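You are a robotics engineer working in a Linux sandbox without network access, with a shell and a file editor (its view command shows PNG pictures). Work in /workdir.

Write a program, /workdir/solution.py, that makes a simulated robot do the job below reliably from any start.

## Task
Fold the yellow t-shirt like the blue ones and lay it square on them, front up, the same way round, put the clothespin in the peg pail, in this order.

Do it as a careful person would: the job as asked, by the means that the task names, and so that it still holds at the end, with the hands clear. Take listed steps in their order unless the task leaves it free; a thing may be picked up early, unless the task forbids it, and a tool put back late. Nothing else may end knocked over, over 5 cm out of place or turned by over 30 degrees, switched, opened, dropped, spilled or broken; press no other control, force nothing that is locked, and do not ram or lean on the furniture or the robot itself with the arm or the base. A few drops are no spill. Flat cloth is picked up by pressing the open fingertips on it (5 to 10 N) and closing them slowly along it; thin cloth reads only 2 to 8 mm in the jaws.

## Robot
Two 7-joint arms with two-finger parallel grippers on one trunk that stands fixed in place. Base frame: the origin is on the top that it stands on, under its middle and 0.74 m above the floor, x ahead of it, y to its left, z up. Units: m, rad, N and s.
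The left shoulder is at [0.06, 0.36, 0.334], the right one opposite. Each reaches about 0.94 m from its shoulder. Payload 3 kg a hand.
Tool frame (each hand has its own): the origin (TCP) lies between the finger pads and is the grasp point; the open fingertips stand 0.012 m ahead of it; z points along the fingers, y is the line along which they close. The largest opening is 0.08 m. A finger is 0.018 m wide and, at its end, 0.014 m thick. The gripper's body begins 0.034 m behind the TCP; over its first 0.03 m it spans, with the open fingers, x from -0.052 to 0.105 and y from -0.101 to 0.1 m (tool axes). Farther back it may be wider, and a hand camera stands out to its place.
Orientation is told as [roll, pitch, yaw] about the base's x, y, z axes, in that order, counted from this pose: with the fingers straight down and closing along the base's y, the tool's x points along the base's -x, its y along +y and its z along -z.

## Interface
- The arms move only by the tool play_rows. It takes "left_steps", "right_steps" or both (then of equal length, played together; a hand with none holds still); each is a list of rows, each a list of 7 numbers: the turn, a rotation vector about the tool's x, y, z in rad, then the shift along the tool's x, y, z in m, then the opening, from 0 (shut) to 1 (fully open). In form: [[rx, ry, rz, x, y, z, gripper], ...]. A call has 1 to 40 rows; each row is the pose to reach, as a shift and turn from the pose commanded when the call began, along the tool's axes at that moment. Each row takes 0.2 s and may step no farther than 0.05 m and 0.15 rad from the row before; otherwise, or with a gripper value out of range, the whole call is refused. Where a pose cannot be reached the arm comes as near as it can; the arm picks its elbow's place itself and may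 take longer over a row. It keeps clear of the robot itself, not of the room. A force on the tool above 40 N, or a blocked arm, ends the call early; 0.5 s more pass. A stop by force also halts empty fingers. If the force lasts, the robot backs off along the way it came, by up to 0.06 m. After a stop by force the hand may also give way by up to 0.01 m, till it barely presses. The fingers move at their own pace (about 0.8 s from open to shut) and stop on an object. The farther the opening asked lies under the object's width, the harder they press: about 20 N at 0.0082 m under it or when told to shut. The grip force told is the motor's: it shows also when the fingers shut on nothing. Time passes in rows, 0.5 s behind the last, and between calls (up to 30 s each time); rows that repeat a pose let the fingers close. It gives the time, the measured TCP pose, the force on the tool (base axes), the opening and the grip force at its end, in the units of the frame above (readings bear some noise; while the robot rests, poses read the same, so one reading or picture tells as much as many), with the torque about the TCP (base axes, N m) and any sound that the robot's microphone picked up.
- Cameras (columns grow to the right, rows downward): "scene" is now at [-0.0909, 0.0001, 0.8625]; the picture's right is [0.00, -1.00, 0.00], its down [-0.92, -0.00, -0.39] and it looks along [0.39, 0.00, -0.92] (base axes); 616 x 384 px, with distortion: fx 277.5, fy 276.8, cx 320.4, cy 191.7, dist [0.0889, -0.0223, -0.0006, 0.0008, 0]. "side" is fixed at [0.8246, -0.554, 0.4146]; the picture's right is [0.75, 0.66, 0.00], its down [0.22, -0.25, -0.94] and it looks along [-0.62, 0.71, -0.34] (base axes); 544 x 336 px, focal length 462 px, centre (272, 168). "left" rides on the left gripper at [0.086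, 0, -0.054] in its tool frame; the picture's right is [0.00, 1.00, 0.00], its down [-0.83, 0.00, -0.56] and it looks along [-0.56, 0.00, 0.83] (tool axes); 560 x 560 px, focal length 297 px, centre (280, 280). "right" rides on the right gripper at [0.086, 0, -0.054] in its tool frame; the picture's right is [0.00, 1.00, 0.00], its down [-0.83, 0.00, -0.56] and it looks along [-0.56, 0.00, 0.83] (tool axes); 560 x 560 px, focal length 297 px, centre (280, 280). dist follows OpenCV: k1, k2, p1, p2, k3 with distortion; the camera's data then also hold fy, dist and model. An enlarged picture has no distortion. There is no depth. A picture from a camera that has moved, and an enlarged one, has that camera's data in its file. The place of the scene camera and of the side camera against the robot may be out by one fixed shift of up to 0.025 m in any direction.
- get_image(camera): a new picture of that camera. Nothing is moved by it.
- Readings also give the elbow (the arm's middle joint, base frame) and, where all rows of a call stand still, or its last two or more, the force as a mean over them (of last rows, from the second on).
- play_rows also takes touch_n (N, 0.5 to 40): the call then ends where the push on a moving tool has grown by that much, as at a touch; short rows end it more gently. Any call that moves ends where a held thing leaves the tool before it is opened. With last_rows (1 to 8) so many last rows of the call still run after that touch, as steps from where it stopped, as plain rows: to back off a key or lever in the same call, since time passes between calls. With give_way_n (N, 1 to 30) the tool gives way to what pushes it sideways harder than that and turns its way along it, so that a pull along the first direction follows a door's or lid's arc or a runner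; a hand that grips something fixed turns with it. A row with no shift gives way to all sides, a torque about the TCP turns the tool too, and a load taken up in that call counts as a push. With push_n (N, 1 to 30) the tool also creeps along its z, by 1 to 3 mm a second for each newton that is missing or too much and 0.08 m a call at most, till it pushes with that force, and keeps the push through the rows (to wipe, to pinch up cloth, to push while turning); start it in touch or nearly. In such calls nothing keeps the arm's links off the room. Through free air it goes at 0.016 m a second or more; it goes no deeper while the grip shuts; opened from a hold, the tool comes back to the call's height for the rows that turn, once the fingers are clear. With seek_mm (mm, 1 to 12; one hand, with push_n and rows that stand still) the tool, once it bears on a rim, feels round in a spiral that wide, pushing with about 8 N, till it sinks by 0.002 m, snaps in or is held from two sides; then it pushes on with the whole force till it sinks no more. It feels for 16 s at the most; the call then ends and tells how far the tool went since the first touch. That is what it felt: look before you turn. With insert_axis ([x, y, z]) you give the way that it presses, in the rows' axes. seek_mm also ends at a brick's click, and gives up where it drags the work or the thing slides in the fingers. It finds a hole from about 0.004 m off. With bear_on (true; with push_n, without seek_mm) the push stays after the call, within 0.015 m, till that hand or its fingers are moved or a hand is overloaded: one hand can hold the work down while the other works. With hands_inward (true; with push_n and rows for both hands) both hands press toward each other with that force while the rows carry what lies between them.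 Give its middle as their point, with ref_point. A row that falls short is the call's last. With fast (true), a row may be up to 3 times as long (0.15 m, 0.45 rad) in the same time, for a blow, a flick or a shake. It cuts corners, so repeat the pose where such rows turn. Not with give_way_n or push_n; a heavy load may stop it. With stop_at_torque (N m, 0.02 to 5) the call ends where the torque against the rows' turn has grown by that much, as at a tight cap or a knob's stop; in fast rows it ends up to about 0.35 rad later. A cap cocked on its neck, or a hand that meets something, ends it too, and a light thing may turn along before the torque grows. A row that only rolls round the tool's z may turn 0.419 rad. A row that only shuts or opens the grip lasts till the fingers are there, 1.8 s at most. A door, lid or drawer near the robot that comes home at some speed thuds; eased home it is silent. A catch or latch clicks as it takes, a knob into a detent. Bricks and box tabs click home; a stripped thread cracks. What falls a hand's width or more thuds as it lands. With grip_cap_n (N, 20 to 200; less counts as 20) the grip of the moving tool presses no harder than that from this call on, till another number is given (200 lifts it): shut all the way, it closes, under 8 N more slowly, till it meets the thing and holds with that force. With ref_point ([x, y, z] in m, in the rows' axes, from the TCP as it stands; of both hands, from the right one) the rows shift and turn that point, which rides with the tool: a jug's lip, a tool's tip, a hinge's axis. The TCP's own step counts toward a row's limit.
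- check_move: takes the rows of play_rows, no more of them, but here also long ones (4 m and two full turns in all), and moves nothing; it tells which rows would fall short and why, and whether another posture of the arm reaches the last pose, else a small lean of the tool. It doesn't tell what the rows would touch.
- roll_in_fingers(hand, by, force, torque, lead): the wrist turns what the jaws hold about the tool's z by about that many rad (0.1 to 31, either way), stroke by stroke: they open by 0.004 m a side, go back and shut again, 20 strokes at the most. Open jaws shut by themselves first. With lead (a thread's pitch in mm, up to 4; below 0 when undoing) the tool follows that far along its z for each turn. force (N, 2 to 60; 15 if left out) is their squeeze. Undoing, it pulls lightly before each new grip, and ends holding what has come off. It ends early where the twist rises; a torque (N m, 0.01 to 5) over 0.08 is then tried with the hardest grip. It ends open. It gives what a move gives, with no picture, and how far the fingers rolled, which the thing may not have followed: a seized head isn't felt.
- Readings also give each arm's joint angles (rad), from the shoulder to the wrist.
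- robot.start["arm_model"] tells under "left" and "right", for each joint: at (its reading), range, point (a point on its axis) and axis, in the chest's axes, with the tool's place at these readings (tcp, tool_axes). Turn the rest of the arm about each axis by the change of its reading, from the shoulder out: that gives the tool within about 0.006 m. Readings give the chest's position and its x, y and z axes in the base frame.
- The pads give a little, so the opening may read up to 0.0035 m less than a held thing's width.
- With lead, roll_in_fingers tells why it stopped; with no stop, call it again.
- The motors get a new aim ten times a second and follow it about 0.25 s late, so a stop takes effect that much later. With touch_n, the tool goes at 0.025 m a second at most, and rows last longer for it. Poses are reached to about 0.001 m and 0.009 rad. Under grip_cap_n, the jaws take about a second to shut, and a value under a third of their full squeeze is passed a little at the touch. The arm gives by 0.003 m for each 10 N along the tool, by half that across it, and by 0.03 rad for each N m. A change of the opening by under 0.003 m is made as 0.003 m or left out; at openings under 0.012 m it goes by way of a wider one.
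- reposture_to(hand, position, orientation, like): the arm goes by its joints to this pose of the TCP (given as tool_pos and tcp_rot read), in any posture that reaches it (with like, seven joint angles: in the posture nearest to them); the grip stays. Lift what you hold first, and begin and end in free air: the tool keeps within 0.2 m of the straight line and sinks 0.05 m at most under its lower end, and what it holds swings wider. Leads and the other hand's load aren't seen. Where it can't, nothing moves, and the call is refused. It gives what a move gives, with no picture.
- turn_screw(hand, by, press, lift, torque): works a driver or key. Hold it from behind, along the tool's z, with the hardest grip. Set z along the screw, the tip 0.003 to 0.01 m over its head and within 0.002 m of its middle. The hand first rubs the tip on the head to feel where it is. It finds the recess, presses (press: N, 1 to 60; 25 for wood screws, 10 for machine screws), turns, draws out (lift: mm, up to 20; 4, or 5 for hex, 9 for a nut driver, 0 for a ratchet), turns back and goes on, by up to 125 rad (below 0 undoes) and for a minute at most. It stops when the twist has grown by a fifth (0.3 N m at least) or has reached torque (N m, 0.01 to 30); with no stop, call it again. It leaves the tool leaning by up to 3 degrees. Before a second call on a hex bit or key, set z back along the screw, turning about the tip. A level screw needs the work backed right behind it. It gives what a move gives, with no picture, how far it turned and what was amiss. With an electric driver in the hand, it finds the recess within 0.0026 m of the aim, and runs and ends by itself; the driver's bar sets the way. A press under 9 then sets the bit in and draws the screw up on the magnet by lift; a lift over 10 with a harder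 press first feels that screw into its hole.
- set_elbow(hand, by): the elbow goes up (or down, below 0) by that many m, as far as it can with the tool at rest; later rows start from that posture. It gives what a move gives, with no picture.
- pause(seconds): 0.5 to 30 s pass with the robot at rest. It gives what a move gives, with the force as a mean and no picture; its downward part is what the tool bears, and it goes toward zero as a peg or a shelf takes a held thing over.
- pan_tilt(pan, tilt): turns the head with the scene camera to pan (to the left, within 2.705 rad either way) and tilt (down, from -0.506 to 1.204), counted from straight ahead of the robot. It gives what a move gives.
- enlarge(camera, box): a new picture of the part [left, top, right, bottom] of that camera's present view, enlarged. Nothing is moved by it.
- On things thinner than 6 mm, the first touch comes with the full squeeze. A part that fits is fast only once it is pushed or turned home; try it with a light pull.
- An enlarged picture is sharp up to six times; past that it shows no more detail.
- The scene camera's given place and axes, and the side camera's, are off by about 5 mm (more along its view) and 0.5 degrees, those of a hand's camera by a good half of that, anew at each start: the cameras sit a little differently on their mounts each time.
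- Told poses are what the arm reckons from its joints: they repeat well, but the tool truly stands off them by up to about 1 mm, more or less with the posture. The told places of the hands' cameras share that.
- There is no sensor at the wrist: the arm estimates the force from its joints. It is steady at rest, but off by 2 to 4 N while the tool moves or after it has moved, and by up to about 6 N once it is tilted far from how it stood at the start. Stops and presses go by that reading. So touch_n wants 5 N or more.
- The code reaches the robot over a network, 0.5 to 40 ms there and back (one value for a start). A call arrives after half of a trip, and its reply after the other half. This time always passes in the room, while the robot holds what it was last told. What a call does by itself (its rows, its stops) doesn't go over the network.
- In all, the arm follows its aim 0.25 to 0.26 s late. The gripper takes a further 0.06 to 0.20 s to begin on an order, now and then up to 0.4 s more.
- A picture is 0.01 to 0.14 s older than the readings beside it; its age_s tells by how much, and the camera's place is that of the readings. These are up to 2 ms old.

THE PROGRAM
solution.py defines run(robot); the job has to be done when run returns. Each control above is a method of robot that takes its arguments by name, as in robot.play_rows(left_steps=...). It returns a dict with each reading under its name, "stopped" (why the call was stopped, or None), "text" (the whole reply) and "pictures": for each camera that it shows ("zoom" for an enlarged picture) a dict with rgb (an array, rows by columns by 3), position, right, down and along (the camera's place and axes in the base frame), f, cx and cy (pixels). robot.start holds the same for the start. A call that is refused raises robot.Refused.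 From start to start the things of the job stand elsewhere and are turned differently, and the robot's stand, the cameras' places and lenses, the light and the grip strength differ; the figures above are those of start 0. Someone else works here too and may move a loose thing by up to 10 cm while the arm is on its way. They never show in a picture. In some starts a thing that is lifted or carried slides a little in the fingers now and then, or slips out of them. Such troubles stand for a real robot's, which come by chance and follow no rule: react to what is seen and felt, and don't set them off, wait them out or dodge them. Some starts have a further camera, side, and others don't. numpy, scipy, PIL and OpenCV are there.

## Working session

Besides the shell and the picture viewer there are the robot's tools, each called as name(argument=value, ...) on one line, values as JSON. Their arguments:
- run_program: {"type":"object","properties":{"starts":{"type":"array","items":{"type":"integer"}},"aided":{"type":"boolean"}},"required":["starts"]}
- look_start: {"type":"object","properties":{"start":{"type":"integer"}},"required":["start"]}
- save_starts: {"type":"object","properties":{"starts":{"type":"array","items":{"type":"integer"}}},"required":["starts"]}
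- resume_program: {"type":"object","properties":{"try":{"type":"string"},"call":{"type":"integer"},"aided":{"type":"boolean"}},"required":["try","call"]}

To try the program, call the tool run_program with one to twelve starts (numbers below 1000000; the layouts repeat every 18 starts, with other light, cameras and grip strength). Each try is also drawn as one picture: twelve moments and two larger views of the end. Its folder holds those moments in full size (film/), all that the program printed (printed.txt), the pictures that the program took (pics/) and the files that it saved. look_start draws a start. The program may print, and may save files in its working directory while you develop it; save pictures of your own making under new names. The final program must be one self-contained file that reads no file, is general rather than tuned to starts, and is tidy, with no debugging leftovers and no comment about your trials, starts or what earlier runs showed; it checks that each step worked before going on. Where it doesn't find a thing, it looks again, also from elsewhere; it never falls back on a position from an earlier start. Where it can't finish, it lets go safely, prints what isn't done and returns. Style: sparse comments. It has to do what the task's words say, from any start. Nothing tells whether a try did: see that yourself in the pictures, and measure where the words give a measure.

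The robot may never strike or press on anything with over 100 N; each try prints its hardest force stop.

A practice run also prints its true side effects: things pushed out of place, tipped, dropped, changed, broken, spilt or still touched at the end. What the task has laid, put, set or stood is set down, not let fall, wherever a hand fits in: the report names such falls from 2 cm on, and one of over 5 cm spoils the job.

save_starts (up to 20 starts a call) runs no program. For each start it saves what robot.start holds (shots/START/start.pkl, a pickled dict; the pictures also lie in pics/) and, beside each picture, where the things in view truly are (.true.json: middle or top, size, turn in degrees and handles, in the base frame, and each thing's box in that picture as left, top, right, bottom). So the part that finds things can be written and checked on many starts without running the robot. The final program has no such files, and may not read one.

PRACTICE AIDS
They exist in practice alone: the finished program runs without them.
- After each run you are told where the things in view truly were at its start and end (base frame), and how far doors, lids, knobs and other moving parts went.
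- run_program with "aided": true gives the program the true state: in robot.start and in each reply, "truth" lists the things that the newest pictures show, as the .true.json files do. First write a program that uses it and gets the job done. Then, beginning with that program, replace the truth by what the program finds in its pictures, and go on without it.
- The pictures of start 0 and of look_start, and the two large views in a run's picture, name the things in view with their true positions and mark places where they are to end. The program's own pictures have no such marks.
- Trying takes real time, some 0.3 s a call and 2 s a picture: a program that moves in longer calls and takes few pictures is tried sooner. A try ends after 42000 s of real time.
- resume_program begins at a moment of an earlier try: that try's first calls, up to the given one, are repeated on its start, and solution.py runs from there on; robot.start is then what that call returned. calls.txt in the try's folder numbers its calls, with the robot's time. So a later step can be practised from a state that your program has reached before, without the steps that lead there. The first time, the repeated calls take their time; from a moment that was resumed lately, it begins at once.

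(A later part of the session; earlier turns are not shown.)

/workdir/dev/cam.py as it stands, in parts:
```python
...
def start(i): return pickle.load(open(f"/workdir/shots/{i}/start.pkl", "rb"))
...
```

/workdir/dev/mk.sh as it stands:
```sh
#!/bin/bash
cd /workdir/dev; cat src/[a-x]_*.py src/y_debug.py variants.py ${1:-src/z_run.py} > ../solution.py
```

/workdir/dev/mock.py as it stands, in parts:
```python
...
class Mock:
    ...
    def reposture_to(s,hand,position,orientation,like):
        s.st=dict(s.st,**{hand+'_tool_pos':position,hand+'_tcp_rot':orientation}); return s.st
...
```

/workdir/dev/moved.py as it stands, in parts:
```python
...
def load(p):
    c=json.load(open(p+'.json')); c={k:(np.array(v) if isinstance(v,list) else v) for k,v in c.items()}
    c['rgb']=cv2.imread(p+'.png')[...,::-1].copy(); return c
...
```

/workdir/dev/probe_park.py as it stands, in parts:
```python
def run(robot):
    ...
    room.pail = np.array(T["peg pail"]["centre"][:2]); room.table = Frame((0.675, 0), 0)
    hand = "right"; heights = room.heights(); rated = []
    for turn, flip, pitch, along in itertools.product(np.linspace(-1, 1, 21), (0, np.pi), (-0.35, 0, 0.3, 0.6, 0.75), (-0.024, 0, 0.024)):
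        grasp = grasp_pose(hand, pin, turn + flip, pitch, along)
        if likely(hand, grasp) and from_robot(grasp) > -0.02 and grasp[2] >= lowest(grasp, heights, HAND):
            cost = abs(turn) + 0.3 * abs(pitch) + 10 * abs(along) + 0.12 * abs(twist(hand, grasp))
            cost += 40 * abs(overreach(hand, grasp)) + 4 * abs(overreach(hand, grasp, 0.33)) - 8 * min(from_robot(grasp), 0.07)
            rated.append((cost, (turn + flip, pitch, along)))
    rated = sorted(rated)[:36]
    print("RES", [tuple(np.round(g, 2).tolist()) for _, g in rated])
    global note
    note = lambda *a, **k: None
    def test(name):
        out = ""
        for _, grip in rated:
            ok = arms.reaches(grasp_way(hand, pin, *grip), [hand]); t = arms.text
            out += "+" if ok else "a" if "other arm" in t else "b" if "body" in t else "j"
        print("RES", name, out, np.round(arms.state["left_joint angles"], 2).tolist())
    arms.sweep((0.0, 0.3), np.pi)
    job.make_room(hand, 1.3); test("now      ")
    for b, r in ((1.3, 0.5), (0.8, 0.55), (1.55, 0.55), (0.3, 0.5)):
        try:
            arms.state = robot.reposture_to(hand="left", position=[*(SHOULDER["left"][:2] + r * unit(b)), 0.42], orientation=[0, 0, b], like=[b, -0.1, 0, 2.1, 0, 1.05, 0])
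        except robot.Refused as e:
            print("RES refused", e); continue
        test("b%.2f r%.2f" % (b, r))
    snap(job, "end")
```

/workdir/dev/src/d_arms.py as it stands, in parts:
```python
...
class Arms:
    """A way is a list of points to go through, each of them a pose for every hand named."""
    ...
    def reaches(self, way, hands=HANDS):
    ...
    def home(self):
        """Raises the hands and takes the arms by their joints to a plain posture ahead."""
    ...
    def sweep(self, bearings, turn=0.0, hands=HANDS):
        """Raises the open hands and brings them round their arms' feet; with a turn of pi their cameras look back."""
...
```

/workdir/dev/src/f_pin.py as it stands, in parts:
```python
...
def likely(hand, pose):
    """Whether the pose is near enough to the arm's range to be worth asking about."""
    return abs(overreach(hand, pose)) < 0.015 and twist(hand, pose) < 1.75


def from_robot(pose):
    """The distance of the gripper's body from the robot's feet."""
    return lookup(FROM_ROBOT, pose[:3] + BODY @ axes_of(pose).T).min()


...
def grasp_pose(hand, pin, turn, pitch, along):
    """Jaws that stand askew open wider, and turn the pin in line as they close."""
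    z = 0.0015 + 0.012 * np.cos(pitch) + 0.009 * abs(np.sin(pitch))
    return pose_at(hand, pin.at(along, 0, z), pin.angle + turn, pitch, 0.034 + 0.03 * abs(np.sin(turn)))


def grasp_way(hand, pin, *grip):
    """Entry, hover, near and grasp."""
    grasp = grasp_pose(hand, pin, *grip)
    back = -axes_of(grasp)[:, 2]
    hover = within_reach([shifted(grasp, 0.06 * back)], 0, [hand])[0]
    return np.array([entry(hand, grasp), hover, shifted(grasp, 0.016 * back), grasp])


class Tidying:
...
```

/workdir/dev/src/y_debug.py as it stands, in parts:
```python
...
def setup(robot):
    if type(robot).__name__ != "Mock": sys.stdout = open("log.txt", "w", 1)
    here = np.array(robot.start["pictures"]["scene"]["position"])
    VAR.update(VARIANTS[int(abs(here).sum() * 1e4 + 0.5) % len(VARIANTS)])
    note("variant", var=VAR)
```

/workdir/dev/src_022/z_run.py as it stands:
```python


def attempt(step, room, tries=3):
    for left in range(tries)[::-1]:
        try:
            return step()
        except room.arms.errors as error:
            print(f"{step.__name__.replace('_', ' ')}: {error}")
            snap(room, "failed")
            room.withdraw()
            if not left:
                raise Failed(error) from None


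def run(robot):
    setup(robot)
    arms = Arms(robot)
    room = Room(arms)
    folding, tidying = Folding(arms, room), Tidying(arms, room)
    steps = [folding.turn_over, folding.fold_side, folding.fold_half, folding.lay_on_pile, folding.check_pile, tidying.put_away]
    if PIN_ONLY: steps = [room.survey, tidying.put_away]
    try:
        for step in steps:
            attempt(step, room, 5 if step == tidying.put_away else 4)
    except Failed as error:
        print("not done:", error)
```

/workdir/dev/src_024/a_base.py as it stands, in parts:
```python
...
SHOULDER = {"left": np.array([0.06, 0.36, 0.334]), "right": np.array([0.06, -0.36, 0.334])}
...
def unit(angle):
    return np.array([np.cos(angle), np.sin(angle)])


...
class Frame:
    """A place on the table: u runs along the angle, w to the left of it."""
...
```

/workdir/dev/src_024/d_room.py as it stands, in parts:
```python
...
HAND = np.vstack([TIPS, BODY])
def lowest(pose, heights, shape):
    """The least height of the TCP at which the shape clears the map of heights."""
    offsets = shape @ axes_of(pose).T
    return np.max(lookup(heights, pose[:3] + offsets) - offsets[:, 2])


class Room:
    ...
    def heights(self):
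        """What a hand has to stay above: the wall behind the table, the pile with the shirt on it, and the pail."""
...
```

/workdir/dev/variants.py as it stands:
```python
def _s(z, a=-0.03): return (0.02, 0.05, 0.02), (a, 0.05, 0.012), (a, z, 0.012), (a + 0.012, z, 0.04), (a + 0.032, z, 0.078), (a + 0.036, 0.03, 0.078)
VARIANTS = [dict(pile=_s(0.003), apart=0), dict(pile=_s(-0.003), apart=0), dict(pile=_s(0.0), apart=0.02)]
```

```bash
cd /workdir/dev; cp -r src src_027; python - <<'E'
import re
s=open('probe_park.py').read()
s=s.replace('''    for b, r in ((1.3, 0.5), (0.8, 0.55), (1.55, 0.55), (0.3, 0.5)):''','''    for b, r, z in ((0.5, 0.5, 0.33), (0.9, 0.5, 0.33), (1.3, 0.5, 0.33), (1.3, 0.58, 0.38), (0.9, 0.62, 0.33)):''')
s=s.replace('''r * unit(b)), 0.42], orientation=[0, 0, b], like=[b, -0.1, 0, 2.1, 0, 1.05, 0])''','''r * unit(b)), z], orientation=[0, 0, b], like=[-b, -0.2, 0, 2.3, 0, 1.05, 0])''')
s=s.replace('''np.round(arms.state["left_joint angles"], 2).tolist())''','''np.round(arms.state["left_joint angles"], 2).tolist(), arms.state["left_elbow"])''')
s=s.replace("rated = sorted(rated)[:36]","rated = sorted(rated)[:60]")
s=s.replace('''test("now      ")''','''test("now      "); arms.home()''')
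open('probe_park.py','w').write(s)
E
./mk.sh probe_park.py; grep -h RES ../runs/027_start36/log.txt | cut -c1-900; ls ../runs | tail -8
```

```text
RES [(3.14, 0.0, 0.0), (3.24, 0.0, 0.0), (3.04, 0.0, 0.0), (3.34, 0.0, 0.0), (2.94, 0.0, 0.0), (3.44, 0.0, 0.0), (3.54, 0.0, 0.0), (2.84, 0.0, 0.0), (3.14, -0.35, -0.02), (3.14, 0.0, -0.02), (3.64, 0.0, 0.0), (3.24, -0.35, -0.02), (3.24, 0.0, -0.02), (3.74, 0.0, 0.0), (3.04, -0.35, -0.02), (3.04, 0.0, -0.02), (3.34, -0.35, -0.02), (2.74, 0.0, 0.0), (3.34, 0.0, -0.02), (3.84, 0.0, 0.0), (3.44, -0.35, -0.02), (2.94, 0.0, -0.02), (2.94, -0.35, -0.02), (-0.3, 0.0, 0.0), (3.44, 0.0, -0.02), (-0.4, 0.0, 0.0), (3.54, -0.35, -0.02), (-0.1, 0.0, 0.02), (3.94, 0.0, 0.0), (3.74, -0.35, 0.0), (-0.2, 0.0, 0.02), (2.64, 0.0, 0.0), (3.54, 0.0, -0.02), (3.64, -0.35, -0.02), (2.84, 0.0, -0.02), (-0.3, 0.0, 0.02)]
RES now       aaaaaaaabaabaababaaabaaaaabaa+aaabaa [-0.3, -0.41, -0.9, 2.2, -0.34, 1.23, -2.86]
RES b1.30 r0.50 aaaaaaaabaabaababaaabaaaaabaa+aaabaa [-0.09, -0.61, -0.96, 2.13, -0.51, 1.38, -1.56]
RES b0.80 r0.55 aaaaaaaabaabaababaaabaaaaabaa+aaabaa [-0.02, -0.05, -0.76, 1.89, -0.04, 1.29, 0.03]
RES b1.55 r0.55 aaaaaaaabaabaababaaababaaabaa+aaabaa [0.1, -0.5, -0.9, 1.85, -0.45, 1.52, 0.29]
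RES b0.30 r0.50 aaaaaaaabaabaababaaabaaaaabaa+aaabaa [0.03, -0.2, -0.31, 2.05, -0.06, 1.28, 0.05]
026_start48
026_start49
026_start52
026_start53
027_start36
027_start39
027_start40
027_start53
```

run_program(starts=[36,39,53,40], aided=true)

```text
start 36: the program ran to its end; ended at 42 s after 374 calls; force stops 0; side effects: none; picture: runs/028_start36/film.png
truly, at the start (base frame, m): small yellow t-shirt middle [0.354, -0.155, 0.002], its own corners (two of the hem, then the upper outer ends) [[0.605, -0.291, 0.002], [0.563, 0.039, 0.002], [0.208, 0.081, 0.003], [0.272, -0.419, 0.003]], the middle of its top edge [0.153, -0.18, 0.002], 100% lying open; clothespin middle [0.006, 0.215, 0.005], turned -131.0 degrees; peg pail middle [0.199, 0.224, 0.043], turned 154.0 degrees; small folded blue t-shirt middle [0.488, 0.245, 0.031], turned 86.0 degrees; small folded blue t-shirt middle [0.478, 0.246, 0.01], turned 83.0 degrees
truly, at the end (base frame, m): small yellow t-shirt middle [0.354, -0.155, 0.002], its own corners (two of the hem, then the upper outer ends) [[0.605, -0.291, 0.002], [0.563, 0.039, 0.002], [0.208, 0.081, 0.003], [0.272, -0.419, 0.003]], the middle of its top edge [0.153, -0.18, 0.002], 100% lying open; clothespin middle [0.006, 0.215, 0.005], turned -131.0 degrees; peg pail middle [0.199, 0.224, 0.043], turned 154.0 degrees; jar of pickles middle [0.31, 0.885, 0.055], turned 90.0 degrees; jar of peppers middle [0.31, 0.975, 0.055], turned 90.0 degrees; jar of beets middle [0.31, 1.065, 0.055], turned 90.0 degrees

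start 39: the program ran to its end; ended at 33 s after 374 calls; force stops 0; side effects: none; picture: runs/028_start39/film.png
truly, at the start (base frame, m): small yellow t-shirt middle [0.374, -0.154, 0.002], its own corners (two of the hem, then the upper outer ends) [[0.576, -0.356, 0.002], [0.629, -0.027, 0.002], [0.301, 0.113, 0.003], [0.22, -0.385, 0.003]], the middle of its top edge [0.174, -0.122, 0.002], 100% lying open; clothespin middle [0.002, 0.194, 0.005], turned 46.0 degrees; peg pail middle [0.248, 0.343, 0.043], turned 65.0 degrees; small folded blue t-shirt middle [0.515, 0.28, 0.031], turned 81.0 degrees; small folded blue t-shirt middle [0.505, 0.284, 0.01], turned 79.0 degrees
truly, at the end (base frame, m): small yellow t-shirt middle [0.374, -0.154, 0.002], its own corners (two of the hem, then the upper outer ends) [[0.576, -0.356, 0.002], [0.629, -0.027, 0.002], [0.301, 0.113, 0.003], [0.22, -0.385, 0.003]], the middle of its top edge [0.174, -0.122, 0.002], 100% lying open; clothespin middle [0.002, 0.194, 0.005], turned 46.0 degrees; peg pail middle [0.248, 0.343, 0.043], turned 65.0 degrees; jar of pickles middle [0.31, 0.885, 0.055], turned 90.0 degrees; jar of peppers middle [0.31, 0.975, 0.055], turned 90.0 degrees; jar of beets middle [0.31, 1.065, 0.055], turned 90.0 degrees

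start 53: the program ran to its end; ended at 39 s after 374 calls; force stops 0; side effects: none; picture: runs/028_start53/film.png
truly, at the start (base frame, m): small yellow t-shirt middle [0.356, -0.142, 0.002], its own corners (two of the hem, then the upper outer ends) [[0.591, -0.303, 0.002], [0.583, 0.03, 0.002], [0.235, 0.107, 0.003], [0.247, -0.397, 0.002]], the middle of its top edge [0.153, -0.147, 0.002], 100% lying open; clothespin middle [0.01, 0.203, 0.005], turned -32.0 degrees; peg pail middle [0.247, 0.377, 0.043], turned 103.0 degrees; small folded blue t-shirt middle [0.491, 0.221, 0.031], turned 100.0 degrees; small folded blue t-shirt middle [0.48, 0.209, 0.01], turned 97.0 degrees
truly, at the end (base frame, m): small yellow t-shirt middle [0.356, -0.142, 0.002], its own corners (two of the hem, then the upper outer ends) [[0.591, -0.303, 0.002], [0.583, 0.03, 0.002], [0.235, 0.107, 0.003], [0.247, -0.397, 0.002]], the middle of its top edge [0.153, -0.147, 0.002], 100% lying open; clothespin middle [0.01, 0.203, 0.005], turned -32.0 degrees; peg pail middle [0.247, 0.377, 0.043], turned 103.0 degrees; jar of pickles middle [0.31, 0.885, 0.055], turned 90.0 degrees; jar of peppers middle [0.31, 0.975, 0.055], turned 90.0 degrees; jar of beets middle [0.31, 1.065, 0.055], turned 90.0 degrees

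start 40: the program ran to its end; ended at 38 s after 374 calls; force stops 0; side effects: none; picture: runs/028_start40/film.png
truly, at the start (base frame, m): small yellow t-shirt middle [0.395, -0.056, 0.002], its own corners (two of the hem, then the upper outer ends) [[0.628, -0.221, 0.002], [0.625, 0.112, 0.002], [0.279, 0.195, 0.003], [0.282, -0.309, 0.003]], the middle of its top edge [0.192, -0.057, 0.002], 100% lying open; clothespin middle [0.031, 0.178, 0.005], turned -93.0 degrees; peg pail middle [0.252, 0.304, 0.043], turned 170.0 degrees; small folded blue t-shirt middle [0.493, 0.416, 0.031], turned 99.0 degrees; small folded blue t-shirt middle [0.482, 0.405, 0.01], turned 96.0 degrees
truly, at the end (base frame, m): small yellow t-shirt middle [0.395, -0.056, 0.002], its own corners (two of the hem, then the upper outer ends) [[0.628, -0.221, 0.002], [0.625, 0.112, 0.002], [0.279, 0.195, 0.003], [0.282, -0.309, 0.003]], the middle of its top edge [0.192, -0.057, 0.002], 100% lying open; clothespin middle [0.031, 0.178, 0.005], turned -93.0 degrees; peg pail middle [0.252, 0.304, 0.043], turned 170.0 degrees; jar of pickles middle [0.31, 0.985, 0.055], turned 90.0 degrees; jar of peppers middle [0.31, 1.075, 0.055], turned 90.0 degrees; jar of beets middle [0.31, 1.165, 0.055], turned 90.0 degrees
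```

```bash
cd /workdir; for s in 36 39 53 40; do echo $s; grep -h RES runs/028_start$s/log.txt | tail -n +2 | cut -c1-300; done; grep -h "^RES \[" runs/028_start36/log.txt | cut -c1-1500; python - <<'E'
import pickle
s=pickle.load(open('/workdir/shots/0/start.pkl','rb'))
import pprint
pprint.pprint(s['arm_model'],width=200)
E
```

```text
36
RES now       aaaaaaaabaabaababaaabaaaaabaa+aaabaaaaa+aabbaabaabaabaabaaab [-0.3, -0.41, -0.9, 2.2, -0.34, 1.23, -2.86] [-0.0339, 0.3991, 0.6441]
RES b0.50 r0.50 aaaaaaaabaabaababaaabaababbba+baababbaa+aabbaabaabaabbbbaaab [-0.47, -0.14, -0.03, 2.23, -0.0, 1.04, 0.0] [0.0928, 0.3801, 0.6582]
RES b0.90 r0.50 bbbbbbbbbabbabbabaabbabbabbbb+baababbbb+abbbaababbabbbbbaabb [-0.94, -0.14, 0.04, 2.23, 0.0, 1.04, -0.0] [0.0848, 0.3891, 0.658]
RES b1.30 r0.50 bbbbbbbbbbbbbbbbbbbbbabbbbbbb+babbabbbb+bbbbabbabbbbbbbbabbb [-1.26, -0.14, -0.03, 2.23, -0.0, 1.04, 0.0] [0.0689, 0.3981, 0.658]
RES b1.30 r0.58 bbbbbbbbbbbbbbbbbbbbbabbbbbbb+babbabbbb+bbbbabbabbbbbbbbabbb [-1.25, 0.07, -0.05, 1.86, 0.01, 1.22, -0.01] [0.088, 0.459, 0.6439]
RES b0.90 r0.62 bbbbbbbbbabbabbabaabbabbabbbb+baababbbb+abbbaababbabbbbbaabb [-0.88, 0.22, -0.03, 1.79, 0.0, 1.14, -0.0] [0.154, 0.4761, 0.624]
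39
RES now       abaaabaaaaaababaaaaaaabaaabaaaaaaabbaaaaaa+abaaaaabaaaaaaa+a [-0.33, -0.4, -0.87, 2.21, -0.32, 1.21, -2.88] [-0.0321, 0.3951, 0.6452]
RES b0.50 r0.50 bb++ab+aaa+abbbabb+baab+babab+aaabbb+aabab+bbaa+bbbbbbbaab+b [-0.46, -0.14, -0.04, 2.24, -0.0, 1.04, -0.0] [0.0919, 0.3801, 0.658]
RES b0.90 r0.50 bb++bb+bbb+bbbbbbb+babb+bbbab+ababbb+bbbbb+bbba+bbbbbbbbbb+b [-0.93, -0.14, 0.03, 2.24, 0.0, 1.04, 0.0] [0.0849, 0.3892, 0.6578]
RES b1.30 r0.50 bb++bb+bbb+bbbbbbb+babb+bbbab+bbbbbb+bbbbb+bbbb+bbbbbbbbbb+b [-1.24, -0.14, -0.05, 2.23, -0.0, 1.04, 0.0] [0.0679, 0.3981, 0.6579]
RES b1.30 r0.58 bb++bb+bbb+bbbbbbb+bbbb+bbbab+bbbbbb+bbbbb+bbbb+bbbbbbbbbb+b [-1.23, 0.07, -0.07, 1.86, 0.01, 1.22, -0.01] [0.0888, 0.4589, 0.6438]
RES b0.90 r0.62 bb++bb+bbb+bbbbbbb+babb+bbbab+ababbb+bbbbb+bbba+bbbbbbbbbb+b [-0.88, 0.22, -0.03, 1.79, 0.01, 1.13, -0.0] [0.1529, 0.476, 0.6249]
53
RES now       baababbaa+ababaaaaba+aaabbaa+aab+aababaaabjjjbjbjjjjbjajjajb [-0.3, -0.39, -0.89, 2.19, -0.32, 1.22, -2.88] [-0.0291, 0.399, 0.6458]
RES b0.50 r0.50 baababbaababaaaaaaba+aaabbaa+aab+baba+baabbjbbbbbjbjbbabbaba [-0.47, -0.14, -0.03, 2.23, -0.0, 1.04, 0.0] [0.0929, 0.3798, 0.658]
RES b0.90 r0.50 bbbbbbbbbbbbbbbbabbb+b++bbbb+++b+bbb++b+bbbjbbbbbjbjbbabb+bb [-0.92, -0.14, 0.02, 2.24, 0.0, 1.04, -0.0] [0.084, 0.389, 0.658]
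RES b1.30 r0.50 bbbbbbbbbbbbbbbbabbb+b++bbbb+++b+bbb++b+bbbjbbbbbjbjbbbbb+bb [-1.25, -0.14, -0.06, 2.23, 0.0, 1.05, -0.0] [0.068, 0.3978, 0.6581]
RES b1.30 r0.58 bbbbbbbbbbbbbbbbabbb+b++bbbb+++b+bbb++b+bbbjbbbbbjbjbbbbb+bb [-1.23, 0.07, -0.07, 1.86, 0.0, 1.21, -0.0] [0.0889, 0.4589, 0.644]
RES b0.90 r0.62 bbbbbbbbbbbbbbbbabbb+b+bbbbb+++b+bbb++b+bbbjbbbbbbbjbbabb+bb [-0.89, 0.22, -0.01, 1.78, 0.0, 1.14, -0.0] [0.1529, 0.4771, 0.6242]
40
RES now       +++aa++aa+a++aba+a+b++b+aabbaa+bbb+a+bab++aaabbbbbb+a+abbjab [-0.39, -0.37, -0.82, 2.2, -0.29, 1.21, -2.91] [-0.021, 0.392, 0.6491]
RES b0.50 r0.50 +++aa++aa+a++aba+a+b++b+aabbaa+bbb+a+bab++aaabbbbbb+a+abbbab [-0.48, -0.14, -0.02, 2.24, -0.0, 1.04, 0.0] [0.0929, 0.3789, 0.6579]
RES b0.90 r0.50 +++++++++++++ab++++b++b+aabb+++bbb+a+bab++abbbbbbbb+a+abbbab [-0.92, -0.14, 0.02, 2.24, 0.0, 1.04, -0.0] [0.084, 0.389, 0.6579]
RES b1.30 r0.50 ++++++++++++++b++++b++b+a+bb+++bbb+a+b+b++abbbbbbbb+a++bbbab [-1.27, -0.14, -0.03, 2.23, -0.0, 1.05, 0.0] [0.0689, 0.398, 0.6581]
RES b1.30 r0.58 ++++++++++++++b++++b++b+++bb+++bbb+++b+b++abbbbbbbb+b++bbb+b [-1.26, 0.07, -0.04, 1.86, 0.0, 1.22, 0.0] [0.0878, 0.4589, 0.6441]
RES b0.90 r0.62 +++++++++++++ab++++b++b+aabb+++bbb+a+bab++abbbbbbbb+a+abbbab [-0.88, 0.22, -0.02, 1.8, 0.0, 1.13, -0.0] [0.153, 0.475, 0.625]
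RES [(3.14, 0.0, 0.0), (3.24, 0.0, 0.0), (3.04, 0.0, 0.0), (3.34, 0.0, 0.0), (2.94, 0.0, 0.0), (3.44, 0.0, 0.0), (3.54, 0.0, 0.0), (2.84, 0.0, 0.0), (3.14, -0.35, -0.02), (3.14, 0.0, -0.02), (3.64, 0.0, 0.0), (3.24, -0.35, -0.02), (3.24, 0.0, -0.02), (3.74, 0.0, 0.0), (3.04, -0.35, -0.02), (3.04, 0.0, -0.02), (3.34, -0.35, -0.02), (2.74, 0.0, 0.0), (3.34, 0.0, -0.02), (3.84, 0.0, 0.0), (3.44, -0.35, -0.02), (2.94, 0.0, -0.02), (2.94, -0.35, -0.02), (-0.3, 0.0, 0.0), (3.44, 0.0, -0.02), (-0.4, 0.0, 0.0), (3.54, -0.35, -0.02), (-0.1, 0.0, 0.02), (3.94, 0.0, 0.0), (3.74, -0.35, 0.0), (-0.2, 0.0, 0.02), (2.64, 0.0, 0.0), (3.54, 0.0, -0.02), (3.64, -0.35, -0.02), (2.84, 0.0, -0.02), (-0.3, 0.0, 0.02), (-0.4, 0.0, 0.02), (4.04, 0.0, 0.0), (-0.5, 0.0, 0.0), (3.84, -0.35, 0.0), (3.64, 0.0, -0.02), (-0.5, 0.0, 0.02), (3.74, -0.35, -0.02), (3.94, -0.35, 0.0), (2.84, 0.3, 0.02), (3.74, 0.0, -0.02), (4.04, -0.35, 0.0), (2.74, 0.3, 0.02), (4.14, 0.0, 0.0), (3.84, -0.35, -0.02), (3.84, 0.0, -0.02), (-0.6, 0.0, 0.02), (4.14, -0.35, 0.0), (-0.4, -0.35, 0.02), (-0.4, 0.3, -0.02), (3.94, -0.35, -0.02), (2.64, 0.3, 0.02), (3.94, 0.0, -0.02), (-0.7, 0.0, 0.02), (4.04, -0.35, -0.02)]
{'left': {'at': [0.08116, -0.27698, 0.07487, 2.40786, 0.02356, 1.01037, 0.14067],
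          'axis': [[0.0, 0.0, -1.0], [0.0811, 0.9967, 0.0], [0.2725, -0.0222, -0.9619], [0.1526, 0.9881, 0.0205], [-0.8385, 0.1185, 0.5318], [0.1402, 0.9901, 0.0005], [0.0003, -0.0005, 1.0]],
          'point': [[0.06, 0.36, 0.0], [0.06, 0.36, 0.0], [-0.0261, 0.367, 0.304], [0.0523, 0.3544, 0.3265], [0.4174, 0.3008, 0.1921], [0.4174, 0.3008, 0.1921], [0.5045, 0.2885, 0.0851]],
          'range': [[-2.86234, 2.86234], [-1.72788, 1.72788], [-2.86234, 2.86234], [0.10472, 3.03687], [-2.86234, 2.86234], [-0.57596, 3.12414], [-3.64774, 2.07694]],
          'slides': [False, False, False, False, False, False, False],
          'tcp': [0.5045, 0.2886, -0.0149],
          'tool_axes': [[-1.0, 0.0, 0.0003], [0.0, 1.0, 0.0005], [-0.0003, 0.0005, -1.0]]},
 'right': {'at': [0.25866, 0.1124, 0.08116, 2.00294, -0.01082, 1.02625, 0.34348],
           'axis': [[0.0, 0.0, 1.0], [-0.2558, 0.9667, 0.0], [0.1084, 0.0287, 0.9937], [-0.3328, 0.943, 0.0091], [0.8053, 0.2892, -0.5176], [-0.3381, 0.9411, -0.0002], [0.0006, 0.0, -1.0]],
           'point': [[0.06, -0.36, 0.0], [0.06, -0.36, 0.0], [0.0943, -0.3509, 0.314], [0.1715, -0.3236, 0.3048], [0.5212, -0.1989, 0.1766], [0.5212, -0.1989, 0.1766], [0.6041, -0.1692, 0.0697]],
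           'range': [[-2.86234, 2.86234], [-1.72788, 1.72788], [-2.86234, 2.86234], [0.10472, 3.03687], [-2.86234, 2.86234], [-0.57596, 3.12414], [-3.64774, 2.07694]],
           'slides': [False, False, False, False, False, False, False],
           'tcp': [0.6042, -0.1692, -0.0303],
           'tool_axes': [[-1.0, -0.0014, -0.0006], [-0.0014, 1.0, 0.0], [0.0006, 0.0, -1.0]]}}
```

```bash
cd /workdir; grep -H "## grasp" runs/0{18,2}*_start*/log.txt runs/02[0-6]_start*/log.txt 2>/dev/null | sort -u | sed 's#runs/##; s#/log.txt:\#\# grasp##' | cut -c1-120; python - <<'E'
import json,glob
for s in range(18):
    T={}
    for f in glob.glob(f'/workdir/shots/{s}/pics/*.true.json'):
        d=json.load(open(f)); d=d['things'] if isinstance(d,dict) else d
        for t in d: T[t['name']]=t
    p=T.get('clothespin'); q=T.get('peg pail')
    print(s, p and (p['centre'][:2],p['yaw']), q and q['centre'][:2])
E
```

```text
020_start10 hand=left grip=[2.542, 0.75, 0.0]
020_start4 hand=right grip=[0.0, 0.0, 0.02]
021_start0 hand=right grip=[0.4, -0.35, 0.02]
021_start10 hand=left grip=[2.342, 0.75, 0.0]
021_start10 hand=left grip=[3.342, 0.3, 0.02]
021_start11 hand=left grip=[3.142, -0.35, 0.02]
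021_start13 hand=left grip=[2.942, -0.35, 0.02]
021_start2 hand=left grip=[3.142, -0.35, 0.02]
021_start3 hand=right grip=[0.0, 0.0, 0.0]
021_start3 hand=right grip=[0.2, 0.0, 0.0]
021_start7 hand=left grip=[3.342, 0.6, -0.02]
021_start8 hand=right grip=[-0.2, 0.3, 0.02]
023_start0 hand=right grip=[0.4, -0.35, 0.02]
023_start1 hand=right grip=[0.0, 0.0, 0.02]
023_start12 hand=right grip=[0.0, 0.0, -0.02]
023_start12 hand=right grip=[0.2, -0.35, -0.02]
023_start15 hand=left grip=[-0.6, 0.0, 0.0]
023_start15 hand=left grip=[2.942, 0.6, -0.02]
023_start16 hand=left grip=[-0.6, 0.75, 0.0]
023_start16 hand=left grip=[2.742, -0.35, 0.02]
023_start17 hand=left grip=[0.0, 0.0, 0.0]
023_start17 hand=left grip=[0.0, 0.3, 0.0]
023_start17 hand=right grip=[-0.2, -0.35, -0.02]
023_start17 hand=right grip=[0.0, -0.35, 0.0]
023_start17 hand=right grip=[3.142, 0.3, -0.02]
023_start6 hand=right grip=[3.142, 0.3, -0.02]
023_start9 hand=right grip=[0.0, 0.6, 0.02]
024_start0 hand=right grip=[0.4, -0.35, 0.024] count=23 of=81
024_start0 hand=right grip=[0.6, -0.35, 0.0] count=32 of=69
024_start14 hand=right grip=[0.0, 0.6, 0.0] count=0 of=579
024_start15 hand=left grip=[-0.6, 0.0, 0.0] count=26 of=124
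024_start16 hand=left grip=[2.642, -0.35, 0.024] count=46 of=73
024_start18 hand=right grip=[0.4, -0.35, 0.024] count=27 of=84
024_start18 hand=right grip=[0.6, -0.35, 0.0] count=33 of=75
024_start25 hand=left grip=[3.142, 0.0, 0.0] count=0 of=600
024_start25 hand=left grip=[3.242, 0.75, 0.0] count=2 of=79
024_start33 hand=left grip=[-0.6, 0.0, 0.0] count=25 of=122
024_start34 hand=left grip=[2.842, -0.35, 0.0] count=47 of=74
024_start35 hand=right grip=[-0.4, -0.35, 0.0] count=7 of=175
024_start35 hand=right grip=[-0.5, -0.35, 0.0] count=8 of=147
024_start5 hand=right grip=[-0.4, -0.35, -0.024] count=1 of=20
026_start36 hand=right grip=[0.0, 0.0, 0.0] count=8 of=584
026_start36 hand=right grip=[0.0, 0.0, 0.0] count=8 of=585
026_start37 hand=right grip=[0.0, 0.0, 0.0] count=0 of=214
026_start38 hand=left grip=[-0.4, 0.75, 0.024] count=21 of=117
026_start38 hand=left grip=[-0.4, 0.75, 0.0] count=24 of=180
026_start38 hand=left grip=[3.142, 0.0, 0.0] count=0 of=570
026_start39 hand=right grip=[0.5, -0.35, 0.024] count=36 of=89
026_start39 hand=right grip=[0.5, -0.35, 0.0] count=21 of=81
026_start40 hand=right grip=[0.0, 0.0, 0.0] count=0 of=247
026_start43 hand=left grip=[3.242, 0.75, 0.0] count=0 of=66
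026_start44 hand=right grip=[-0.4, 0.75, 0.0] count=7 of=172
026_start44 hand=right grip=[0.5, 0.0, 0.0] count=0 of=124
026_start45 hand=right grip=[0.0, 0.0, 0.0] count=0 of=316
026_start45 hand=right grip=[0.0, 0.75, 0.024] count=0 of=132
026_start48 hand=right grip=[0.0, 0.0, -0.024] count=5 of=226
026_start48 hand=right grip=[0.1, -0.35, 0.0] count=7 of=226
026_start49 hand=left grip=[2.942, -0.35, 0.024] count=32 of=92
026_start52 hand=left grip=[-0.4, 0.75, 0.0] count=2 of=90
026_start52 hand=left grip=[-0.5, 0.75, 0.0] count=3 of=74
026_start52 hand=left grip=[3.142, -0.35, 0.0] count=53 of=98
026_start53 hand=right grip=[-0.2, -0.35, -0.024] count=30 of=173
026_start53 hand=right grip=[-0.3, -0.35, 0.0] count=6 of=182
026_start53 hand=right grip=[-0.4, -0.35, 0.0] count=10 of=180
026_start53 hand=right grip=[-0.4, -0.35, 0.0] count=12 of=178
0 ([0.006, 0.215], -131.0) [0.199, 0.224]
1 ([0.085, 0.127], -64.0) [0.218, 0.263]
2 ([0.26, 0.461], 21.0) [0.48, 0.533]
3 ([0.002, 0.194], 46.0) [0.248, 0.344]
4 ([0.031, 0.178], -93.0) [0.252, 0.304]
5 ([0.077, 0.225], 90.0) [0.209, 0.248]
6 ([0.171, 0.106], -157.0) [0.197, 0.24]
7 ([0.219, 0.595], 127.0) [0.41, 0.525]
8 ([0.126, 0.07], -74.0) [0.231, 0.306]
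9 ([0.152, 0.052], 74.0) [0.195, 0.238]
10 ([0.298, 0.483], -27.0) [0.406, 0.596]
11 ([0.28, 0.48], 73.0) [0.493, 0.562]
12 ([0.074, 0.193], -140.0) [0.232, 0.315]
13 ([0.273, 0.488], 107.0) [0.449, 0.504]
14 ([0.197, 0.093], -135.0) [0.249, 0.316]
15 ([0.335, 0.507], 33.0) [0.478, 0.486]
16 ([0.202, 0.533], -102.0) [0.479, 0.499]
17 ([0.01, 0.203], -32.0) [0.247, 0.377]
```

```bash
cd /workdir; grep -h "## check " runs/026_start36/log.txt | tail -150 | cut -c1-220 | sed 's/[0-9.]\+/N/g' | sort | uniq -c | sort -rn | head -12; grep -h "## check " runs/026_start36/log.txt | tail -100 | cut -c1-220 | head -8
```

```text
     33 ## check text=right hand would fall short: row N, N, N, N, N, N, N (row N: the arm would meet the other arm; short by N m and N rad; no clear posture reaches the last pos
     25 ## check text=right hand would fall short: row N, N, N, N, N, N, N, N (row N: the arm would meet the other arm; short by N m and N rad; no clear posture reaches the last
     18 ## check text=right hand would fall short: row N, N, N, N, N, N, N, N, N (row N: the arm would meet the other arm; short by N m and N rad; no clear posture reaches th
     10 ## check text=right hand would fall short: row N, N, N, N, N, N (row N: the arm would meet the other arm; short by N m and N rad; no clear posture reaches the last pose fro
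      8 ## check text=right hand would fall short: row N (row N: the arm would meet the robot's body; short by N m and N rad; another posture of the arm reaches the last pose)
      7 ## check text=right hand would fall short: row N, N, N, N, N, N, N, N, N, N, N, N, N, N, N, N, N, N, N, N, N (row N: joint N, N at its end (N is at the shoulder);
      5 ## check text=right hand would fall short: row N, N, N, N, N, N, N, N, N (row N: the arm would meet the other arm; short by N m and N rad; no clear posture reaches the 
      5 ## check text=right hand would fall short: row N, N (row N: the arm would meet the robot's body; short by N m and N rad; no clear posture reaches the last pose from here; it d
      4 ## check text=right hand would fall short: row N, N, N, N, N, N, N, N, N (row N: the arm would meet the other arm; short by N m and N rad; no clear posture reaches the
      4 ## check text=right hand would fall short: row N, N (row N: the arm would meet the robot's body; short by N m and N rad; no clear posture reaches the last pose from here; it do
      4 ## check text=right hand would fall short: row N (row N: the arm would meet the robot's body; short by N m and N rad; no clear posture reaches the last pose from here; it does 
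      3 ## check text=right hand would fall short: row N, N, N, N, N, N, N, N, N, N (row N: joint N, N at its end (N is at the shoulder); short by N m and N rad; no clear po
## check text=right hand would fall short: row 27, 28 (row 27: the arm would meet the robot's body; short by 0.007 m and 0.0 rad; no clear posture reaches the last pose from here; it d
## check text=right hand would fall short: row 21 (row 21: the arm would meet the robot's body; short by 0.022 m and 0.0 rad; another posture of the arm reaches the last pose)
## check text=right hand would fall short: row 19, 20, 21, 22, 23, 24, 25 (row 19: the arm would meet the other arm; short by 0.019 m and 0.0 rad; no clear posture reaches the last pos
## check text=right hand would fall short: row 12, 13, 14, 15, 16, 17, 18, 19, 20 (row 12: the arm would meet the other arm; short by 0.006 m and 0.0 rad; no clear posture reaches the 
## check text=right hand would fall short: row 28, 29, 30, 31, 32, 33, 34, 35 (row 28: the arm would meet the other arm; short by 0.007 m and 0.035 rad; no clear posture reaches the la
## check text=right hand would fall short: row 13, 14, 15, 16, 17, 18, 19, 20 (row 13: the arm would meet the other arm; short by 0.039 m and 0.0 rad; no clear posture reaches the last
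## check text=right hand would fall short: row 15, 16, 17, 18, 19, 20, 21 (row 15: the arm would meet the other arm; short by 0.004 m and 0.0 rad; no clear posture reaches the last pos
## check text=right hand would fall short: row 25, 26 (row 25: the arm would meet the robot's body; short by 0.004 m and 0.0 rad; no clear posture reaches the last pose from here; it d
```

```bash
cd /workdir/dev; cat > probe_park.py <<'E'

def run(robot):
    setup(robot)
    arms = Arms(robot); room = Room(arms); job = Tidying(arms, room)
    T = {t["name"]: t for t in (robot.start["truth"]["things"] if isinstance(robot.start["truth"], dict) else robot.start["truth"])}
    pin = Frame(T["clothespin"]["centre"], np.radians(T["clothespin"]["yaw"]))
    room.pail = np.array(T["peg pail"]["centre"][:2]); room.table = Frame((0.675, 0), 0)
    hand = "right"; heights = room.heights(); rated = []
    for turn, flip, pitch, along in itertools.product(np.linspace(-1, 1, 11), (0, np.pi), (-0.7, -0.52, -0.35, -0.18, 0, 0.3, 0.6), (-0.024, 0, 0.024)):
        grasp = grasp_pose(hand, pin, turn + flip, pitch, along)
        if likely(hand, grasp) and from_robot(grasp) > -0.02 and grasp[2] >= lowest(grasp, heights, HAND):
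            rated.append((turn + flip, pitch, along))
    global note
    note = lambda *a, **k: None
    res = {}
    def test(name):
        out = ""
        for grip in rated:
            ok = arms.reaches(grasp_way(hand, pin, *grip), [hand]); t = arms.text
            out += "+" if ok else "a" if "other arm" in t else "p" if "another posture" in t else "b" if "body" in t else "j"
            res.setdefault(grip, []).append((out[-1], t))
        print("RES", name, out, np.round(arms.state["right_joint angles"], 2).tolist(), arms.state["right_elbow"])
    arms.sweep((0.0, 0.3), np.pi)
    arms.home()
    b = 1.1
    arms.state = robot.reposture_to(hand="left", position=[*(SHOULDER["left"][:2] + 0.5 * unit(b)), 0.33], orientation=[0, 0, b], like=[-b, -0.2, 0, 2.3, 0, 1.05, 0])
    test("home")
    for q1, q3 in ((-0.5, 0.9), (1.2, -0.8)):
        try:
            arms.state = robot.reposture_to(hand="right", position=[*(SHOULDER["right"][:2] + 0.5 * unit(0.4)), 0.33], orientation=[0, 0, 0.4], like=[q1, -0.2, q3, 2.3, 0, 1.05, 0])
            test("q %.1f %.1f" % (q1, q3))
        except robot.Refused as e: print("RES", e)
    for g in rated:
        print("G", np.round(g, 3).tolist(), "".join(r[0] for r in res[g]), "%.3f" % from_robot(grasp_pose(hand, pin, *g)), res[g][0][1][:260])
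E
./mk.sh probe_park.py
```

```text
(no output)
```

run_program(starts=[36,39,53,41], aided=true)

```text
start 36: the program ran to its end; ended at 31 s after 167 calls; force stops 0; side effects: none; picture: runs/029_start36/film.png
truly, at the start (base frame, m): small yellow t-shirt middle [0.354, -0.155, 0.002], its own corners (two of the hem, then the upper outer ends) [[0.605, -0.291, 0.002], [0.563, 0.039, 0.002], [0.208, 0.081, 0.003], [0.272, -0.419, 0.003]], the middle of its top edge [0.153, -0.18, 0.002], 100% lying open; clothespin middle [0.006, 0.215, 0.005], turned -131.0 degrees; peg pail middle [0.199, 0.224, 0.043], turned 154.0 degrees; small folded blue t-shirt middle [0.488, 0.245, 0.031], turned 86.0 degrees; small folded blue t-shirt middle [0.478, 0.246, 0.01], turned 83.0 degrees
truly, at the end (base frame, m): small yellow t-shirt middle [0.354, -0.155, 0.002], its own corners (two of the hem, then the upper outer ends) [[0.605, -0.291, 0.002], [0.563, 0.039, 0.002], [0.208, 0.081, 0.003], [0.272, -0.419, 0.003]], the middle of its top edge [0.153, -0.18, 0.002], 100% lying open; clothespin middle [0.006, 0.215, 0.005], turned -131.0 degrees; peg pail middle [0.199, 0.224, 0.043], turned 154.0 degrees; jar of pickles middle [0.31, 0.885, 0.055], turned 90.0 degrees; jar of beets middle [0.31, 1.065, 0.055], turned 90.0 degrees

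start 39: the program ran to its end; ended at 28 s after 266 calls; force stops 0; side effects: none; picture: runs/029_start39/film.png
truly, at the start (base frame, m): small yellow t-shirt middle [0.374, -0.154, 0.002], its own corners (two of the hem, then the upper outer ends) [[0.576, -0.356, 0.002], [0.629, -0.027, 0.002], [0.301, 0.113, 0.003], [0.22, -0.385, 0.003]], the middle of its top edge [0.174, -0.122, 0.002], 100% lying open; clothespin middle [0.002, 0.194, 0.005], turned 46.0 degrees; peg pail middle [0.248, 0.343, 0.043], turned 65.0 degrees; small folded blue t-shirt middle [0.515, 0.28, 0.031], turned 81.0 degrees; small folded blue t-shirt middle [0.505, 0.284, 0.01], turned 79.0 degrees
truly, at the end (base frame, m): small yellow t-shirt middle [0.374, -0.154, 0.002], its own corners (two of the hem, then the upper outer ends) [[0.576, -0.356, 0.002], [0.629, -0.027, 0.002], [0.301, 0.113, 0.003], [0.22, -0.385, 0.003]], the middle of its top edge [0.174, -0.122, 0.002], 100% lying open; clothespin middle [0.002, 0.194, 0.005], turned 46.0 degrees; peg pail middle [0.248, 0.343, 0.043], turned 65.0 degrees; jar of pickles middle [0.31, 0.885, 0.055], turned 90.0 degrees; jar of peppers middle [0.31, 0.975, 0.055], turned 90.0 degrees; jar of beets middle [0.31, 1.065, 0.055], turned 90.0 degrees

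start 53: the program ran to its end; ended at 34 s after 293 calls; force stops 0; side effects: none; picture: runs/029_start53/film.png
truly, at the start (base frame, m): small yellow t-shirt middle [0.356, -0.142, 0.002], its own corners (two of the hem, then the upper outer ends) [[0.591, -0.303, 0.002], [0.583, 0.03, 0.002], [0.235, 0.107, 0.003], [0.247, -0.397, 0.002]], the middle of its top edge [0.153, -0.147, 0.002], 100% lying open; clothespin middle [0.01, 0.203, 0.005], turned -32.0 degrees; peg pail middle [0.247, 0.377, 0.043], turned 103.0 degrees; small folded blue t-shirt middle [0.491, 0.221, 0.031], turned 100.0 degrees; small folded blue t-shirt middle [0.48, 0.209, 0.01], turned 97.0 degrees
truly, at the end (base frame, m): small yellow t-shirt middle [0.356, -0.142, 0.002], its own corners (two of the hem, then the upper outer ends) [[0.591, -0.303, 0.002], [0.583, 0.03, 0.002], [0.235, 0.107, 0.003], [0.247, -0.397, 0.002]], the middle of its top edge [0.153, -0.147, 0.002], 100% lying open; clothespin middle [0.01, 0.203, 0.005], turned -32.0 degrees; peg pail middle [0.247, 0.377, 0.043], turned 103.0 degrees; jar of pickles middle [0.31, 0.885, 0.055], turned 90.0 degrees; jar of peppers middle [0.31, 0.975, 0.055], turned 90.0 degrees; jar of beets middle [0.31, 1.065, 0.055], turned 90.0 degrees

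start 41: the program ran to its end; ended at 28 s after 47 calls; force stops 0; side effects: none; picture: runs/029_start41/film.png
truly, at the start (base frame, m): small yellow t-shirt middle [0.36, -0.145, 0.002], its own corners (two of the hem, then the upper outer ends) [[0.613, -0.277, 0.002], [0.566, 0.053, 0.002], [0.211, 0.089, 0.003], [0.282, -0.411, 0.003]], the middle of its top edge [0.159, -0.173, 0.002], 100% lying open; clothespin middle [0.077, 0.225, 0.005], turned 90.0 degrees; peg pail middle [0.209, 0.248, 0.043], turned -83.0 degrees; small folded blue t-shirt middle [0.496, 0.315, 0.031], turned 76.0 degrees; small folded blue t-shirt middle [0.487, 0.315, 0.01], turned 74.0 degrees
truly, at the end (base frame, m): small yellow t-shirt middle [0.36, -0.145, 0.002], its own corners (two of the hem, then the upper outer ends) [[0.613, -0.277, 0.002], [0.566, 0.053, 0.002], [0.211, 0.089, 0.003], [0.282, -0.411, 0.003]], the middle of its top edge [0.159, -0.173, 0.002], 100% lying open; clothespin middle [0.077, 0.225, 0.005], turned 90.0 degrees; peg pail middle [0.209, 0.248, 0.043], turned -83.0 degrees; jar of pickles middle [0.31, 0.885, 0.055], turned 90.0 degrees; jar of peppers middle [0.31, 0.975, 0.055], turned 90.0 degrees; jar of beets middle [0.31, 1.065, 0.055], turned 90.0 degrees
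```

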